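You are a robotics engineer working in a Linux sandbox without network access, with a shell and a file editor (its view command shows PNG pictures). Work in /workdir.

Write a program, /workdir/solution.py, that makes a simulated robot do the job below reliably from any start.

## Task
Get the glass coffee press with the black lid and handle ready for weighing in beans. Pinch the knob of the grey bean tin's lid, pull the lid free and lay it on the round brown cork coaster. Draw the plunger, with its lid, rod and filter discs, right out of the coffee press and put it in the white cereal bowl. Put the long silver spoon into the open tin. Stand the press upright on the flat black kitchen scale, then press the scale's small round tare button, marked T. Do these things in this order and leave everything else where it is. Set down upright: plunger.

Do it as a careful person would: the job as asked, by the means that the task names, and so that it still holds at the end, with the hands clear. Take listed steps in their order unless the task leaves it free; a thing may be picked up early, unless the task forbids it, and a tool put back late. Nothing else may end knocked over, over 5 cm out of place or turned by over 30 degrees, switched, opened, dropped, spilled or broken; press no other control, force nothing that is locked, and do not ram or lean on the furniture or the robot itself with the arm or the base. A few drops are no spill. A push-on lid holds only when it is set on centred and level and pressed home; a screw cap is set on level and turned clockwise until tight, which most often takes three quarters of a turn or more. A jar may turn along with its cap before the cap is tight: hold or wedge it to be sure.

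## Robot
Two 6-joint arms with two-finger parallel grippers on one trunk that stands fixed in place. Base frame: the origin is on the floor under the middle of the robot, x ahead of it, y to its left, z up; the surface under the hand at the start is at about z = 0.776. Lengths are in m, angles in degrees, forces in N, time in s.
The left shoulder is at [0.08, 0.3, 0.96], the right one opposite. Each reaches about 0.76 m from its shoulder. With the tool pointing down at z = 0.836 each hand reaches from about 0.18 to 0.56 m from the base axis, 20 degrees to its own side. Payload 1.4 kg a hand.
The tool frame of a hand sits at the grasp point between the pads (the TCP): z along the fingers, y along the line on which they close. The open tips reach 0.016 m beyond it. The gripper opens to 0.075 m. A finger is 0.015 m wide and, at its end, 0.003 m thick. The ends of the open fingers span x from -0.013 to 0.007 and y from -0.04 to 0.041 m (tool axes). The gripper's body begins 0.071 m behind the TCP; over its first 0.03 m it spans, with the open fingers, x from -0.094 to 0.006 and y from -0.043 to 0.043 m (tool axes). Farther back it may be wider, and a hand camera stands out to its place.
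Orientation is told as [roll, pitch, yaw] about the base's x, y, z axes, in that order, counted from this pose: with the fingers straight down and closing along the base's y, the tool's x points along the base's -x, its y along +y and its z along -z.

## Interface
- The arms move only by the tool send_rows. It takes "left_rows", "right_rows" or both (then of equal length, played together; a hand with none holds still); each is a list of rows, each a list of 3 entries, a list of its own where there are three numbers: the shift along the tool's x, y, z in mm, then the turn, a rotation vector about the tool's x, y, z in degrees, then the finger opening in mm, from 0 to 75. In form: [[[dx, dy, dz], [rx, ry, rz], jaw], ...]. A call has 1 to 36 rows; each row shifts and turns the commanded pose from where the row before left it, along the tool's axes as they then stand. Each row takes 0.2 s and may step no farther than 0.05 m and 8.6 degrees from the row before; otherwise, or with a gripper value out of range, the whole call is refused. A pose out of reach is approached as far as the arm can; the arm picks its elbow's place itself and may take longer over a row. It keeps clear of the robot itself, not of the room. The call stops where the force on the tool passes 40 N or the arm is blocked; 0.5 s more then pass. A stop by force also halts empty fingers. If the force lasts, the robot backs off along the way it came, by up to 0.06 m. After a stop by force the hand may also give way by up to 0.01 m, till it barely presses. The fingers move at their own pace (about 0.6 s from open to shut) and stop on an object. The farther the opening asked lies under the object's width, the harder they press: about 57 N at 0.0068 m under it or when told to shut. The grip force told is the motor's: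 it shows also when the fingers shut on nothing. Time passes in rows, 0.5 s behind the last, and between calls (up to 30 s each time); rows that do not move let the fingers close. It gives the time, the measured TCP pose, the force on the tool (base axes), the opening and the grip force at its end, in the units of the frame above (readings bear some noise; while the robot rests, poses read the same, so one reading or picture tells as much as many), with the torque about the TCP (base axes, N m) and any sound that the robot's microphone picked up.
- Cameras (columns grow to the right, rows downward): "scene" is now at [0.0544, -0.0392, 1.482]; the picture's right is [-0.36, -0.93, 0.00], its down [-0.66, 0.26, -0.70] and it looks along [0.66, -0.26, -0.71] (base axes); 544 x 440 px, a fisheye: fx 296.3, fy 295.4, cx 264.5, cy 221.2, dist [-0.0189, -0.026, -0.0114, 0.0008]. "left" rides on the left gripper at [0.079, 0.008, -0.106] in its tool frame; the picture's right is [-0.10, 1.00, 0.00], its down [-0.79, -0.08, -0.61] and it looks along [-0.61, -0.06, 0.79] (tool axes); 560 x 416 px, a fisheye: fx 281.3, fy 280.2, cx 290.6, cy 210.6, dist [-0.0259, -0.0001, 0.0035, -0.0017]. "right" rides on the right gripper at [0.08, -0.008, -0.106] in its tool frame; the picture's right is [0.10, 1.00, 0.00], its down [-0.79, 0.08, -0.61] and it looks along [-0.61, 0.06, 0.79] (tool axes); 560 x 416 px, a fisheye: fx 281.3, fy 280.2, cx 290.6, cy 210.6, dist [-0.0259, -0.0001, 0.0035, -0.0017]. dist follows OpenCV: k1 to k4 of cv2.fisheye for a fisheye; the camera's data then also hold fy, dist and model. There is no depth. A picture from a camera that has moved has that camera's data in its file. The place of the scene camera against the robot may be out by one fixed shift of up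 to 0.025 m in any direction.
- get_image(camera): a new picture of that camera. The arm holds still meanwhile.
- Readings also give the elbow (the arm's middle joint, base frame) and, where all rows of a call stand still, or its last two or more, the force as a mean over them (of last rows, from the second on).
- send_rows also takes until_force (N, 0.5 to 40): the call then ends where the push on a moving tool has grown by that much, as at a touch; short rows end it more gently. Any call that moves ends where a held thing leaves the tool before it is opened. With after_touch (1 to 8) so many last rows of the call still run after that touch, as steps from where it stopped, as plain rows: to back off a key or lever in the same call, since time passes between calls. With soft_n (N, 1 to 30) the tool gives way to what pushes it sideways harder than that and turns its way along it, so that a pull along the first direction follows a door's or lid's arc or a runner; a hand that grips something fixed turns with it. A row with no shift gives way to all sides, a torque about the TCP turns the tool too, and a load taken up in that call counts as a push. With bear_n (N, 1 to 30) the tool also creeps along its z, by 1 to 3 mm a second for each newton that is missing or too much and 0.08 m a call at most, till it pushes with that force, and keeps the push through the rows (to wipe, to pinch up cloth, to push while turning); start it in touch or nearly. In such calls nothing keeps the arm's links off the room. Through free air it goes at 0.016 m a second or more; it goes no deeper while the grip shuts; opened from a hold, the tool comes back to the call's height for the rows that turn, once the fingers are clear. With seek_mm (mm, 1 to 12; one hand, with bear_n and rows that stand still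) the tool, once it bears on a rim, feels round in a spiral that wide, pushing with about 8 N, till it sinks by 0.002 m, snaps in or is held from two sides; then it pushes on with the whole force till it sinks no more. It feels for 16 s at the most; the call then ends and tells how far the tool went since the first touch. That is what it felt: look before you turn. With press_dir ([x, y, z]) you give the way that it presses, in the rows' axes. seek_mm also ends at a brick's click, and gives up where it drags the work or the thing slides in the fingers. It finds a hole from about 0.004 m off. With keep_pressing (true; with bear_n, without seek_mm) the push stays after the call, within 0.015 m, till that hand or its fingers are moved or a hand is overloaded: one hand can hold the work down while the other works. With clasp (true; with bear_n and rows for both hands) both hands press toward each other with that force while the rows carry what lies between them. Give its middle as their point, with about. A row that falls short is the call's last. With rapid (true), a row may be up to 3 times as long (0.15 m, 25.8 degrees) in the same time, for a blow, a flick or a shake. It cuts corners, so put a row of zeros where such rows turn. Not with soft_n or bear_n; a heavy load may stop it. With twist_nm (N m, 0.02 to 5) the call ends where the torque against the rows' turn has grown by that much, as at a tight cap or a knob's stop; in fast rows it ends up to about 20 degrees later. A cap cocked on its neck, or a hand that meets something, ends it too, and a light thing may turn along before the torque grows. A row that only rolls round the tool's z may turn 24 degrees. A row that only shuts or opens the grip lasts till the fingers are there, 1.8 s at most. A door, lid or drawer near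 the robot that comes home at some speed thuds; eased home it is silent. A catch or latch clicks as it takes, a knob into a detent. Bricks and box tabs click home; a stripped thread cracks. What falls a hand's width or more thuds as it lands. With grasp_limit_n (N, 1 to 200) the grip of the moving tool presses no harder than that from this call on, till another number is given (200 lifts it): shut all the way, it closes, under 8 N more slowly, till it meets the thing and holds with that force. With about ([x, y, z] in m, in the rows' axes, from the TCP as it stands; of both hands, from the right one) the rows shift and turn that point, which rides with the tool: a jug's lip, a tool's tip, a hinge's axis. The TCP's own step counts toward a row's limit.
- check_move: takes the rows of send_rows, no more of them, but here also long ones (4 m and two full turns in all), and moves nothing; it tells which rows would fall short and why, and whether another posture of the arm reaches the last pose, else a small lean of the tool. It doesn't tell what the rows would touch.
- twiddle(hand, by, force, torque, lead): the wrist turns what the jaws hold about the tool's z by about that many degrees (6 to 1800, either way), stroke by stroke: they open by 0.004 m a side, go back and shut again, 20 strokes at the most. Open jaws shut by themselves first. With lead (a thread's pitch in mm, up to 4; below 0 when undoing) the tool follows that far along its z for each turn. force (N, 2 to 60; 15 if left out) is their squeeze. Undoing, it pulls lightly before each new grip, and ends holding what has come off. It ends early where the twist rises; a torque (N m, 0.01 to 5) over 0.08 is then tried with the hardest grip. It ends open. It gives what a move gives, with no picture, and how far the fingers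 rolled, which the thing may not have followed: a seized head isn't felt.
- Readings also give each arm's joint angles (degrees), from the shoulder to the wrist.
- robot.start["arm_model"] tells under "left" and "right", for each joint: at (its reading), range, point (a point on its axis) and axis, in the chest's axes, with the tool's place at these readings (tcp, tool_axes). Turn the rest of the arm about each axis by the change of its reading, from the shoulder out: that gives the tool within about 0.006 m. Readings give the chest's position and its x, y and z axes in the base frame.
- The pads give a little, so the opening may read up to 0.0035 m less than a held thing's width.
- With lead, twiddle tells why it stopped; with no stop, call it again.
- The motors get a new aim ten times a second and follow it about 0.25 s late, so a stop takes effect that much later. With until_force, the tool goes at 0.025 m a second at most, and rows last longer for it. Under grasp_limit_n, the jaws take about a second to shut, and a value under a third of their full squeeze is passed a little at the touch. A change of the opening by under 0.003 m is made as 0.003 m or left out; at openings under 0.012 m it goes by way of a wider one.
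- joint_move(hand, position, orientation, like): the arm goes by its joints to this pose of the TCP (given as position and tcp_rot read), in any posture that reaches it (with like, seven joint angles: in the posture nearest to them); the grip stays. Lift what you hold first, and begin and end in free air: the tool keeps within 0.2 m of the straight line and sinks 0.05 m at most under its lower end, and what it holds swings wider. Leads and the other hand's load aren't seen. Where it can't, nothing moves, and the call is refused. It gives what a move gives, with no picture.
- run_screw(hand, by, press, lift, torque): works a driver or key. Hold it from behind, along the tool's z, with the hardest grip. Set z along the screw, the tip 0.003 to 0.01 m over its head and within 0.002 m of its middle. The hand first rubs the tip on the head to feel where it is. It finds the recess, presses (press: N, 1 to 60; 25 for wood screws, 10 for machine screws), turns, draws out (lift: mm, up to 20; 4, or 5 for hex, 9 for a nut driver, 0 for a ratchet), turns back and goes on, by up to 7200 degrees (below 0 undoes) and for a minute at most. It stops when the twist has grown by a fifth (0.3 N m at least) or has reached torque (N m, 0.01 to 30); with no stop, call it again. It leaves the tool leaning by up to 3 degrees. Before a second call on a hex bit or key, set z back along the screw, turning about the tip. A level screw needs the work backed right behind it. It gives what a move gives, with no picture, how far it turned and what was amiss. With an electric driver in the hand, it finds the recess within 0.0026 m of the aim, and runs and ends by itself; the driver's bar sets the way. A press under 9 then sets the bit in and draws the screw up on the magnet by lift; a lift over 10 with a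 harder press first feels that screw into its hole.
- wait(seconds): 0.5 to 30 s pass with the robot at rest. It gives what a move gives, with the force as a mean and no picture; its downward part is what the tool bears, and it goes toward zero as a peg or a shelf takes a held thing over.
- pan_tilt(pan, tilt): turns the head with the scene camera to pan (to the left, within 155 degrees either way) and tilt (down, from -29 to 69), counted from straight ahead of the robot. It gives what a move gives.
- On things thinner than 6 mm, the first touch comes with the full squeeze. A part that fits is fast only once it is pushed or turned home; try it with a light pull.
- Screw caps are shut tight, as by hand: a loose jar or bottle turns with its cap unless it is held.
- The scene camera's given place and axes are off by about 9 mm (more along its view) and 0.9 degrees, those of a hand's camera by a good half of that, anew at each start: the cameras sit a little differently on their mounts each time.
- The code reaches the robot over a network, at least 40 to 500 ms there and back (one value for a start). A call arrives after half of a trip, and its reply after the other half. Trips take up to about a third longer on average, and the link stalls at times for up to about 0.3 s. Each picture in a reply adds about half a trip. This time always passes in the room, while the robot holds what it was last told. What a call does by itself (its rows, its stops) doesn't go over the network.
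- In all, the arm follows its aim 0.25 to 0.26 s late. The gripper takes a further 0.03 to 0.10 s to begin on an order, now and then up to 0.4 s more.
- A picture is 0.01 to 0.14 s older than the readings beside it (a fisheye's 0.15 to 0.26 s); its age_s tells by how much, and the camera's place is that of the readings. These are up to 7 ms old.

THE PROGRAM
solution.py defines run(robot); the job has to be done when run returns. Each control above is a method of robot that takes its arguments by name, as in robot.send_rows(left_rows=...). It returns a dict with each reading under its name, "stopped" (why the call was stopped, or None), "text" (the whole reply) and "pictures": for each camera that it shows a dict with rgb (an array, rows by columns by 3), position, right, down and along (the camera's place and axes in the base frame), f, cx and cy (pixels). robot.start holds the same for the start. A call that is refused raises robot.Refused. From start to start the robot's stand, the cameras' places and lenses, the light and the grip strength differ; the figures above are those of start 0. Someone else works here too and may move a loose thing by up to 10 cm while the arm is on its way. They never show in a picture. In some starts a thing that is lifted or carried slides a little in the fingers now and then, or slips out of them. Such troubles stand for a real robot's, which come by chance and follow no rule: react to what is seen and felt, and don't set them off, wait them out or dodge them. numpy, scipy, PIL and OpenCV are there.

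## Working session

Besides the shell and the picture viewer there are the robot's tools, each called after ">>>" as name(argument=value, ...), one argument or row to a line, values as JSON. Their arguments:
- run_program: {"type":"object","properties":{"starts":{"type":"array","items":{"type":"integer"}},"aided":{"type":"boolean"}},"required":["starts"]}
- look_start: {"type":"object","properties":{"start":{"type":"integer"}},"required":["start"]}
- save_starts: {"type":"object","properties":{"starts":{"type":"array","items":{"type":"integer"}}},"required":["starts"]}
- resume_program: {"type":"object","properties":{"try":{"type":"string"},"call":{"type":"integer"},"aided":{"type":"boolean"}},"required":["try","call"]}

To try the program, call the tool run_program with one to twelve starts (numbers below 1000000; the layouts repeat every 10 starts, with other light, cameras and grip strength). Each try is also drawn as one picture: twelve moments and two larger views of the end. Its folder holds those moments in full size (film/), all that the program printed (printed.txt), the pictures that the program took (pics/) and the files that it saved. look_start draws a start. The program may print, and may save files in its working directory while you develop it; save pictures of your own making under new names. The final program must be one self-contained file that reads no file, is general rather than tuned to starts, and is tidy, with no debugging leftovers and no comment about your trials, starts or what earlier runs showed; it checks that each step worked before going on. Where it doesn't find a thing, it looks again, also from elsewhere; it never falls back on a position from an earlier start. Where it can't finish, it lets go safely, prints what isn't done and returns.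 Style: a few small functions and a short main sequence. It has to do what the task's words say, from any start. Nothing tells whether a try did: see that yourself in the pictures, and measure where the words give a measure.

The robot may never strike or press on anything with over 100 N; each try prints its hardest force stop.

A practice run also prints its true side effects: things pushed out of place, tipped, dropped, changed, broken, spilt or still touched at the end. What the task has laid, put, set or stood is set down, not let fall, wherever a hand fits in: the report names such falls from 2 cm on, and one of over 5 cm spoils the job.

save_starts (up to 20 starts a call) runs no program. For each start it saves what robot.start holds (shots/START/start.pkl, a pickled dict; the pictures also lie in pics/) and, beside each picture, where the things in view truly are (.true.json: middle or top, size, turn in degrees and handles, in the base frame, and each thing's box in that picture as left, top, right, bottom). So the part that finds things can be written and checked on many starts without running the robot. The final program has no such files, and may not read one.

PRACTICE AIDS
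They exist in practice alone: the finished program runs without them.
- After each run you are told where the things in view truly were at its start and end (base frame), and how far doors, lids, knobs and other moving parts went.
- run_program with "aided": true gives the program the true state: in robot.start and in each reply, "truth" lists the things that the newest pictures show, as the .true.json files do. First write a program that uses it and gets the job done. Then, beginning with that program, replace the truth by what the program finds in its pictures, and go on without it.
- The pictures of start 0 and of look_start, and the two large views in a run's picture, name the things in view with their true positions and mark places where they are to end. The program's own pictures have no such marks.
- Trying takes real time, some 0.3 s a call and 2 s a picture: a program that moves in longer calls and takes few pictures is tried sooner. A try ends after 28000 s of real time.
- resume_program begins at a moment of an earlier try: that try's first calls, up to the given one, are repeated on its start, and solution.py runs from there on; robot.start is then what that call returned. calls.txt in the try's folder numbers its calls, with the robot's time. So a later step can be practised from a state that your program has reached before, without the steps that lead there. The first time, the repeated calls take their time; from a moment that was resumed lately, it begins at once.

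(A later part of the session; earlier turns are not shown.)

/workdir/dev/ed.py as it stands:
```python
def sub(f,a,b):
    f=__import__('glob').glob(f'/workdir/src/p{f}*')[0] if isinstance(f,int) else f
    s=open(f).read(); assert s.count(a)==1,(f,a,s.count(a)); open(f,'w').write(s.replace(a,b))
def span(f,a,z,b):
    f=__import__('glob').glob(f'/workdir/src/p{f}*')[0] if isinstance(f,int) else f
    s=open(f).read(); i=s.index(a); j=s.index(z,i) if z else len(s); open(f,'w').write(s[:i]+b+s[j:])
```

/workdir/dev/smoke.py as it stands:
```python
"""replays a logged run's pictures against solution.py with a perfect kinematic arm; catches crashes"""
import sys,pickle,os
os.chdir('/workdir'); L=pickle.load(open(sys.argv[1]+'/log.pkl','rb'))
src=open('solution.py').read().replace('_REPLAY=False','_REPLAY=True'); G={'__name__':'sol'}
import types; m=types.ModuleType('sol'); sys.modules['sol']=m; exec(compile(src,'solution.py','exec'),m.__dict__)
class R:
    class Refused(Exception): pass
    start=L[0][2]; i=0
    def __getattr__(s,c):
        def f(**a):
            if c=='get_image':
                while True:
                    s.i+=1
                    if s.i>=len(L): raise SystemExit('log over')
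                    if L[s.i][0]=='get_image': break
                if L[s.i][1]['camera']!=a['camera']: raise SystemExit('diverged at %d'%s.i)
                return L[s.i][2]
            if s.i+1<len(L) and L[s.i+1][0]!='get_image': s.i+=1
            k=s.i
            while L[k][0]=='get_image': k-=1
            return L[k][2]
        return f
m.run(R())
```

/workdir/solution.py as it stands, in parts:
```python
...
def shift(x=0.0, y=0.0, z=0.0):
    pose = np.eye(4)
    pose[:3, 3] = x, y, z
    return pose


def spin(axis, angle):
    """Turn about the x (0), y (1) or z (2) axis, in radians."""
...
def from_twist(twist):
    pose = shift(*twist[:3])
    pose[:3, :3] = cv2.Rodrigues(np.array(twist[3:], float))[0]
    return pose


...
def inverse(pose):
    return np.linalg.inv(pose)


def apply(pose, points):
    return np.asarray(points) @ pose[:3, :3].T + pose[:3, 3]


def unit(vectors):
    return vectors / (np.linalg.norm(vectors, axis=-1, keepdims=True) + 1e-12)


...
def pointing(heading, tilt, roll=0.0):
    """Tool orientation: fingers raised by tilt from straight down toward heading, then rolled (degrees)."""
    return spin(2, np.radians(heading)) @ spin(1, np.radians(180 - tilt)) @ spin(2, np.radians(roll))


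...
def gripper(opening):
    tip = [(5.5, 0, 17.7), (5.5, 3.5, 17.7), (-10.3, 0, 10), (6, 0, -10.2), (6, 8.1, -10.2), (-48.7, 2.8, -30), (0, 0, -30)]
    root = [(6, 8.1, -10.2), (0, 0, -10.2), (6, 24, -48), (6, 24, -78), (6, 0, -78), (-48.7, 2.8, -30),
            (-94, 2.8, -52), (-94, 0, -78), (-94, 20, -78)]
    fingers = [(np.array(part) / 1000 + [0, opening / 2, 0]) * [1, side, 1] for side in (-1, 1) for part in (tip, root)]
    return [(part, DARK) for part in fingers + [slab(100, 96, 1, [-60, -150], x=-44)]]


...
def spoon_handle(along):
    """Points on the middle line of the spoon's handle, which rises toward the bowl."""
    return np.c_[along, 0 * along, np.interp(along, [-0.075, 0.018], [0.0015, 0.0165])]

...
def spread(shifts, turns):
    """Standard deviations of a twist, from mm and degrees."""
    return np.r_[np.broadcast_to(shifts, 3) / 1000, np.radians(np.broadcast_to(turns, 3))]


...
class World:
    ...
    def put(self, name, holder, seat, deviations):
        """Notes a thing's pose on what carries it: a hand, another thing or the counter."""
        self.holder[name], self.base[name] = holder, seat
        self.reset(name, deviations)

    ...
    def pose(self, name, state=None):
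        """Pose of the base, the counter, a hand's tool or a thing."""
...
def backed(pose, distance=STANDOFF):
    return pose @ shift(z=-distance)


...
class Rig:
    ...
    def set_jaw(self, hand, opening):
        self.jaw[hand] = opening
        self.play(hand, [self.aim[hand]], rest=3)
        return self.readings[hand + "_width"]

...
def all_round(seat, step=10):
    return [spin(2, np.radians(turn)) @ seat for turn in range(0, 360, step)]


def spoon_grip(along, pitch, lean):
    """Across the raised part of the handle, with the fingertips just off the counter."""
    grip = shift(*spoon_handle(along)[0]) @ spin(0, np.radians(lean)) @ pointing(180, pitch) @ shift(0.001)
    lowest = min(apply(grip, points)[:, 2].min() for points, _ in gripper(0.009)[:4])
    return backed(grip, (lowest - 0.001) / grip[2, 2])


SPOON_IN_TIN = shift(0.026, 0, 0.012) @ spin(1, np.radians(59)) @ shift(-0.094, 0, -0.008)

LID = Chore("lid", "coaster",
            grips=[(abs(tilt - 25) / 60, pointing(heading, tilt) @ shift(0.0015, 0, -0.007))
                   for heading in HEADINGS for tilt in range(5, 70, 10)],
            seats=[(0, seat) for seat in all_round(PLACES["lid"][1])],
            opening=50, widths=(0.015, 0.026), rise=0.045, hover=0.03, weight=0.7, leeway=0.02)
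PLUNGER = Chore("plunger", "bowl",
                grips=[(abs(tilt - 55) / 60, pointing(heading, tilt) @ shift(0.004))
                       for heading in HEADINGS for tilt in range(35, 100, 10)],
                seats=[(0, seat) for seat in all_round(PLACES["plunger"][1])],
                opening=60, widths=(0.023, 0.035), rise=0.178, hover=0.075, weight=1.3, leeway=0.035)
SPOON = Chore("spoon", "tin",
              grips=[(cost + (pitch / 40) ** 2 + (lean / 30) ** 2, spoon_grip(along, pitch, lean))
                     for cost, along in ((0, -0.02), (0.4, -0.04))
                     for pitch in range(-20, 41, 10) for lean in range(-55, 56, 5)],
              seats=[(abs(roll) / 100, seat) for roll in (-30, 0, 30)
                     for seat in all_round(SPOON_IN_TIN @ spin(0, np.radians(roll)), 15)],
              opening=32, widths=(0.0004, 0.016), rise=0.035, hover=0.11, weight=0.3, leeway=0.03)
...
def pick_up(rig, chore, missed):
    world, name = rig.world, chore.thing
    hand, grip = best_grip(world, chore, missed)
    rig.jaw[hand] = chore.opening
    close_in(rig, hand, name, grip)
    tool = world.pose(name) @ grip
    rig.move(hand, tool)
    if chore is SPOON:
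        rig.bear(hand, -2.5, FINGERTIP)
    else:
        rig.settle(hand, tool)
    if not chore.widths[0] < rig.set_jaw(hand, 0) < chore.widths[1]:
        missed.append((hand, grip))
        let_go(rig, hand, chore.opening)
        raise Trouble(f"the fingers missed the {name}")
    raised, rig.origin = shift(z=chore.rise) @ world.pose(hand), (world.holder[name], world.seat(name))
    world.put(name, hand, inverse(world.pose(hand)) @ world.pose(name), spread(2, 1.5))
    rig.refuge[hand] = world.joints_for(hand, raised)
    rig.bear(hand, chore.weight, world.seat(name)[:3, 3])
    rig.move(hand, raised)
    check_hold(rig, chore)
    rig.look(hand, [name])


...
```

```bash
cd /workdir && OMP_NUM_THREADS=1 python3 dev/t10.py '(-.02,-.04)'
```

```text
0 r0.47 l0/5/20 | r0.54 l0/10/20 | r0.55 l0/15/20 | r0.54 l0/15/20 | r0.51 l0/10/20 | r0.48 l0/5/20 | r0.40 l0/5/20 0.4s
5 r0.67 l-10/35/20 | r0.72 NONE | r0.74 NONE | r0.74 l0/55/20 | r0.71 l-10/40/20 | r0.66 l-10/30/20 | r0.62 r10/35/20 0.2s
7 r0.51 l0/5/20 | r0.59 l0/15/20 | r0.59 l0/20/20 | r0.58 l0/20/20 | r0.55 l0/15/20 | r0.51 l0/5/20 | r0.44 l0/5/20 0.5s
9 r0.64 l-10/45/20 | r0.69 r20/40/20 | r0.71 r30/45/40 | r0.72 l-10/55/40 | r0.71 l-10/50/20 | r0.68 l-10/35/20 | r0.60 r10/30/20 0.2s
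11 r0.66 l-10/45/20 | r0.71 NONE | r0.73 NONE | r0.74 l-10/55/40 | r0.72 l-10/50/20 | r0.69 l-10/35/20 | r0.62 r10/35/20 0.2s
12 r0.39 l-10/-5/20 | r0.47 l-10/5/20 | r0.47 l-10/5/20 | r0.46 l0/5/20 | r0.43 l0/5/20 | r0.39 l0/5/20 | r0.32 l-10/-5/20 0.9s
27 r0.63 NONE | r0.65 r20/40/20 | r0.68 r30/45/40 | r0.70 NONE | r0.71 NONE | r0.69 r30/55/40 | r0.61 r20/35/20 0.1s
34 r0.68 l-10/35/20 | r0.73 l-20/55/40 | r0.75 l-10/55/40 | r0.74 l0/55/20 | r0.70 l-10/40/20 | r0.66 l-10/30/20 | r0.61 r20/35/20 0.2s
45 r0.67 l-10/35/20 | r0.72 NONE | r0.74 NONE | r0.74 l0/55/20 | r0.71 l-10/40/20 | r0.66 l-10/30/20 | r0.62 r10/35/20 0.2s
54 r0.68 l-10/35/20 | r0.73 l-20/55/40 | r0.75 l-10/55/40 | r0.74 l0/55/20 | r0.70 l-10/40/20 | r0.66 l-10/30/20 | r0.61 r20/35/20 0.2s
```

```bash
cd /workdir && grep -n "GRIP spoon" runs/020_start11/out.txt | head -1; awk '/GRIP spoon/{c++} c==1' runs/020_start11/out.txt | head -20 | cut -c1-250; echo; awk '/GRIP spoon/{c++} c==2' runs/020_start34/out.txt | head -16 | cut -c1-250; cat runs/021_start7/out.txt | cut -c1-150
```

```text
93:GRIP spoon left z [ 0.17  0.7  -0.7 ] cpu 29
GRIP spoon left z [ 0.17  0.7  -0.7 ] cpu 29
    . reach 96 l 165.1 err [ 0 -1  1] 0.2 lag [ 0.1 -0.7  0.4  0.5 -0.3 -0.4] Fz 1.1 w 0.0324 q [ 30  44  83   8  99 109]
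  look 27 left left:0.83/112 lid:0.67/96(10,2,-1) 
  spoon True 0.81 (7,1,-2 y0)
    . reach 98 l 167.2 err [-1  0  1] 0.3 lag [ 0.3 -0.8  0.4 -0.1  0.4  0.3] Fz 1.0 w 0.0324 q [ 28  62  64  10  96 103]
  look 28 left left:0.81/112 lid:0.78/42(10,3,-1) 
  spoon True 0.79 (5,1,-2 y0)
    . move 100 l 170.1 err [1 0 8] 0.7 lag [ 0.1 -1.5  0.8 -0.6  0.1  0.3] Fz 2.8 w 0.0324 q [ 28  73  47  14  96 103]
    . bear 101 l 171.3 -2.5 lag [ 0.1 -2.6 -0.2 -3.1 -0.3  0.5] Fz 4.8 w 0.0324 q [ 28  73  46  14  95 103]
    . set_jaw 102 l 172.9 0 lag [ 0.1 -2.  -0.2 -1.6 -0.3  0.8] Fz 3.5 w 0.0 q [ 28  74  46  16  95 103]
    . set_jaw 104 l 175.8 12.5 lag [-0.  -0.1  0.2 -2.   0.1  0.1] Fz 1.3 w 0.0128 q [ 28  74  47  14  96 103]
    . set_jaw 105 l 177.2 16 lag [ 0.  -0.2  0.2 -2.2  0.3  0.2] Fz -0.2 w 0.016 q [ 28  74  47  13  96 103]
    . set_jaw 106 l 178.7 32 lag [-0.1 -0.4  0.1 -2.9  0.3  0.1] Fz 0.9 w 0.0316 q [ 28  74  47  13  96 103]
    . move 107 l 181.3 err [ 0  1 -5] 0.4 lag [-0.3  1.1 -0.5  0.5 -0.5 -0.5] Fz -2.1 w 0.032 q [ 28  61  66   7  96 104]
  released lid(10,3,-1) plunger(12,-3,-1) press(12,-2,-1 y0) scale(14,-1,-1 y0) tin(10,0,-1) coaster(10,2,-1) bowl(11,-5,-1) spoon(-19,12,-2 y32)
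TROUBLE the fingers missed the spoon
  look 29 scene lid:0.72/134(10,3,-1) plunger:0.79/98(12,-3,-1) press:0.85/205(12,-2,-1 y0) scale:0.77/105(14,-1,-1 y0) tin:0.72/95(10,0,-1) bowl:0.87/48(11,-5,-1) 
  not yet spoon
  look 30 right right:0.45/104 plunger:0.82/67(12,-3,-1) press:0.80/147(12,-2,-1 y0) scale:0.60/74(14,0,-1 y0) tin:0.66/54(11,0,-1) bowl:0.80/43(11,-5,-1) 
    search [(0.44, [0.9, -0.76]), (0.43, [0.69, -0.31]), (0.43, [0.64, -0.27])]

GRIP spoon left z [ 0.17  0.81 -0.56] cpu 42
    . reach 117 l 213.2 err [-2 -1  0] 0.1 lag [ 0.  -0.8  0.9  0.3 -0.  -0.3] Fz 1.9 w 0.0323 q [ 22  47  90 -11  95  99]
  look 33 left left:0.82/112 lid:0.45/44w0.25(4,4,-1) 
  spoon True 0.76 (12,2,-2 y0)
    . reach 119 l 215.1 err [0 1 1] 0.4 lag [ 0.2 -0.9  1.  -0.8  0.1 -0.3] Fz 2.0 w 0.0323 q [ 22  69  59  -1  96 100]
  look 34 left left:0.81/112 
  spoon True 0.78 (6,2,-2 y-1)
    . move 121 l 217.6 err [ 4 -1 13] 1.2 lag [ 0.2 -0.8 -1.2  0.1  0.5  0.6] Fz 2.0 w 0.0323 q [21 86 27 12 93 99]
    . bear 122 l 219.0 -2.5 lag [ 0.  -2.1 -1.6 -3.2 -0.4  0.8] Fz 4.6 w 0.0319 q [20 86 28 11 93 98]
    . set_jaw 123 l 220.7 0 lag [-0.  -2.4  0.3 -2.8 -0.5  0.8] Fz 3.8 w 0.0 q [20 86 29 12 93 98]
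    . set_jaw 125 l 223.9 12.5 lag [ 0.   0.2 -0.8 -1.   0.1  0.2] Fz 0.5 w 0.013 q [20 86 29 11 93 99]
    . set_jaw 126 l 225.2 16 lag [ 0.   0.2 -0.8 -1.3  0.1  0.3] Fz 0.4 w 0.0159 q [20 86 29 11 93 99]
    . set_jaw 127 l 226.8 32 lag [ 0.   0.3 -2.2 -0.5  0.2  0.3] Fz 0.3 w 0.0318 q [20 86 27 11 93 99]
    . move 128 l 229.4 err [-1  0 -6] 0.8 lag [-0.3  1.3 -1.1  1.2 -0.6 -0.1] Fz -1.4 w 0.0319 q [21 68 60 -2 93 99]
  released lid(4,4,-2) plunger(2,-2,-2) press(3,-1,-2 y0) scale(6,0,-2 y0) tin(4,2,-2) coaster(4,6,-2) bowl(3,-2,-2) spoon(86,71,-3 y163 t0/17)
TROUBLE the fingers missed the spoon
-0.02 20 fast t0 0 w 0.0081 0.0081 d [ 0.  0. 22.] yaw -1.0 tilt 6
0.005 45 slow t0 4 w 0.0017 0.0017 d [-7.  1. 22.] yaw -14.0 tilt 44
0.005 45 fast t0 14 w 0.0017 0.0014 d [ 1. -1. 21.] yaw -13.0 tilt 43
-0.02 45 slow t0 14 w 0.0017 0.0017 d [-6.  0. 21.] yaw -15.0 tilt 42
0.005 45 soft t0 0 w 0.0017 0.0017 d [-6.  1. 21.] yaw -15.0 tilt 44
-0.02 45 soft t0 14 w 0.0017 0.0017 d [-6. -1. 22.] yaw -15.0 tilt 43
0.015 45 slow t0 0 w 0.002 0.002 d [-2.  0. 22.] yaw -11.0 tilt 44
-0.008 45 slow t0 14 w 0.0017 0.0017 d [-6. -1. 21.] yaw -14.0 tilt 43
-0.02 45 fast t0 14 w 0.0017 0.0017 d [-5.  0. 24.] yaw -14.0 tilt 43
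0.005 35 slow t0 0 w 0.0017 0.0017 d [-4.  0. 25.] yaw -13.0 tilt 54
0.005 35 fast t0 0 w 0.0014 0.0014 d [ 1.  0. 22.] yaw -13.0 tilt 52
-0.02 35 slow t0 0 w 0.0017 0.0017 d [-7.  1. 24.] yaw -12.0 tilt 53
0.005 35 soft t0 0 w 0.0017 0.0017 d [-3. -1. 24.] yaw -14.0 tilt 52
-0.02 35 soft t0 0 w 0.0017 0.0017 d [-4.  0. 25.] yaw -13.0 tilt 52
0.015 35 slow t0 17 w 0.002 0.002 d [-1.  0. 24.] yaw -12.0 tilt 54
-0.008 35 slow t0 14 w 0.0017 0.0017 d [-5. -1. 24.] yaw -14.0 tilt 53
-0.02 35 fast t0 0 w 0.0017 0.0017 d [-1.  0. 23.] yaw -13.0 tilt 52
0.005 55 slow t0 17 w 0.0017 0.0014 d [ 5.  0. 21.] yaw -19.0 tilt 32
0.005 55 fast t0 0 w 0.0017 0.0017 d [ 1. -1. 20.] yaw -16.0 tilt 33
-0.02 55 slow t0 14 w 0.0023 0.002 d [-4. -2. 20.] yaw -14.0 tilt 33
0.005 55 soft t0 14 w 0.0014 0.0014 d [21.  0. 75.] yaw -9.0 tilt 25
-0.02 55 soft t0 0 w 0.0 0.0 d [0. 0. 0.] yaw 0.0 tilt 4
0.015 55 slow t0 4 w 0.0 0.0 d [0. 0. 0.] yaw 0.0 tilt 2
-0.008 55 slow t0 2 w 0.0 0.0 d [0. 0. 0.] yaw 0.0 tilt 0
-0.02 55 fast t0 0 w 0.0 0.0 d [0. 0. 0.] yaw 0.0 tilt 4
```

```bash
cd /workdir/dev && python3 - <<'E'
from ed import *
span(6,'def spoon_grip','LID = ','''def spoon_grip(along, pitch, lean):
    """Across the raised part of the handle, with the fingertips just off the counter; at a slant, one goes under it."""
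    grip = shift(*spoon_handle(along)[0]) @ spin(0, np.radians(lean)) @ pointing(180, pitch) @ shift(0.001)
    lowest = min(apply(grip, points)[:, 2].min() for points, _ in gripper(0.009)[:4])
    return shift(y=0.014 * grip[1, 2]) @ backed(grip, (lowest - 0.001) / grip[2, 2])


def pinched_spoon(seat, width):
    """The pads centre the spoon's handle and roll it till they lie on its edges or, at a small width, on its faces."""
    handle = shift(*spoon_handle(-0.02)[0]) @ spin(1, -0.16)
    held = seat @ handle
    axis = held[:3, 2 if width < 0.004 else 1]
    turn = unit(np.cross(axis, [0, axis[1], 0])) * np.arccos(min(abs(axis[1]), 1))
    return shift(held[0, 3], 0, held[2, 3]) @ from_twist([0, 0, 0, *turn]) @ shift(*-held[:3, 3]) @ seat


def leaning_spoon(roll):
    """The spoon's pose in the tin, with its bowl down."""
    return shift(0.026, 0, 0.012) @ spin(1, np.radians(59)) @ spin(0, np.radians(roll)) @ shift(-0.094, 0, -0.008)


''')
sub(6,'''grips=[(cost + (pitch / 40) ** 2 + (lean / 30) ** 2, spoon_grip(along, pitch, lean))
                     for cost, along in ((0, -0.02), (0.4, -0.04))''','''grips=[(cost * (1 + (pitch / 40) ** 2 + (lean / 30) ** 2), spoon_grip(along, pitch, lean))
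                     for cost, along in ((1, -0.02), (1.5, -0.035))''')
sub(6,'''seats=[(abs(roll) / 100, seat) for roll in (-30, 0, 30)
                     for seat in all_round(SPOON_IN_TIN @ spin(0, np.radians(roll)), 15)],''','''seats=[(abs(roll) / 100, seat) for roll in range(-90, 91, 30) for seat in all_round(leaning_spoon(roll), 15)],''')
sub(6,'''    if not chore.widths[0] < rig.set_jaw(hand, 0) < chore.widths[1]:
''','''    width = rig.set_jaw(hand, 0)
    if not chore.widths[0] < width < chore.widths[1]:
''')
sub(6,'''    world.put(name, hand, inverse(world.pose(hand)) @ world.pose(name), spread(2, 1.5))
''','''    seat = inverse(world.pose(hand)) @ world.pose(name)
    world.put(name, hand, pinched_spoon(seat, width) if chore is SPOON else seat, spread(2, 1.5))
''')
E
cd .. && sed -i 's/^SPOON.grips=.*/SPOON.grips=[((1+(p\/40)**2+(l\/30)**2)*(1+.5*(x<-.03)),spoon_grip(x,p,l)) for p,l,x in par]/' dev/t10.py && OMP_NUM_THREADS=1 python3 dev/t10.py '(-.02,-.035)' && cat src/p*.py dev/debug.py > solution.py && OMP_NUM_THREADS=1 python3 dev/smoke.py runs/020_start7 | tail -5 | cut -c1-200
```

```text
0 r0.47 l0/5/20 | r0.54 l0/10/20 | r0.55 l0/15/20 | r0.54 l0/15/20 | r0.51 l0/10/20 | r0.48 l0/5/20 | r0.40 l0/5/20 0.6s
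5 r0.67 l-10/40/20 | r0.72 NONE | r0.74 NONE | r0.74 l-10/55/20 | r0.71 l-10/45/20 | r0.66 l-10/35/20 | r0.62 r10/35/20 0.3s
7 r0.51 l0/5/20 | r0.59 l0/20/20 | r0.59 l0/20/20 | r0.58 l0/20/20 | r0.55 l0/15/20 | r0.51 l0/5/20 | r0.44 l0/5/20 0.7s
9 r0.64 l-10/45/20 | r0.69 r20/45/20 | r0.71 NONE | r0.72 NONE | r0.71 l-10/55/20 | r0.68 l0/40/20 | r0.60 r10/30/20 0.2s
11 r0.66 l-10/45/20 | r0.71 NONE | r0.73 NONE | r0.74 NONE | r0.72 l-10/55/20 | r0.69 l0/40/20 | r0.62 r10/35/20 0.2s
12 r0.39 l-10/-5/20 | r0.47 l-10/5/20 | r0.47 l-10/5/20 | r0.46 l0/5/20 | r0.43 l0/5/20 | r0.39 l0/5/20 | r0.32 l-10/-5/20 1.3s
27 r0.63 NONE | r0.65 r20/40/20 | r0.68 r30/45/35 | r0.70 NONE | r0.71 NONE | r0.69 r30/55/35 | r0.61 r20/40/20 0.2s
34 r0.68 l-10/35/20 | r0.73 NONE | r0.75 NONE | r0.74 l-10/55/20 | r0.70 l-10/40/20 | r0.66 l0/30/20 | r0.61 r10/40/20 0.4s
45 r0.67 l-10/40/20 | r0.72 NONE | r0.74 NONE | r0.74 l-10/55/20 | r0.71 l-10/45/20 | r0.66 l-10/35/20 | r0.62 r10/35/20 0.3s
54 r0.68 l-10/35/20 | r0.73 NONE | r0.75 NONE | r0.74 l-10/55/20 | r0.70 l-10/45/20 | r0.66 l0/30/20 | r0.61 r10/40/20 0.5s
    . set_jaw 76 r 130.2 63.4 lag [ 0.  0. -0. -0.  0.  0.] Fz -2.9 w 0.0594 q [-50 -14  98  66  91   0]
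    . set_jaw 77 r 130.2 63.4 lag [ 0.  0. -0. -0.  0.  0.] Fz -2.9 w 0.0594 q [-50 -14  98  66  91   0]
    . move 78 r 130.2 err [ 15 -19 -38] 0.0 lag [ -0.3   1.7   9.3 -10.5  -0.1  -0.2] Fz -2.9 w 0.0594 q [-50 -14  98  66  91   0]
  released lid(4,3,1) plunger(-1,-4,-1 t0/2) press(2,-1,0 y0) scale(4,-1,1 y0) tin(4,0,1) coaster(5,3,1) bowl(1,-3,1)
END cpu 18diverged at 79
```

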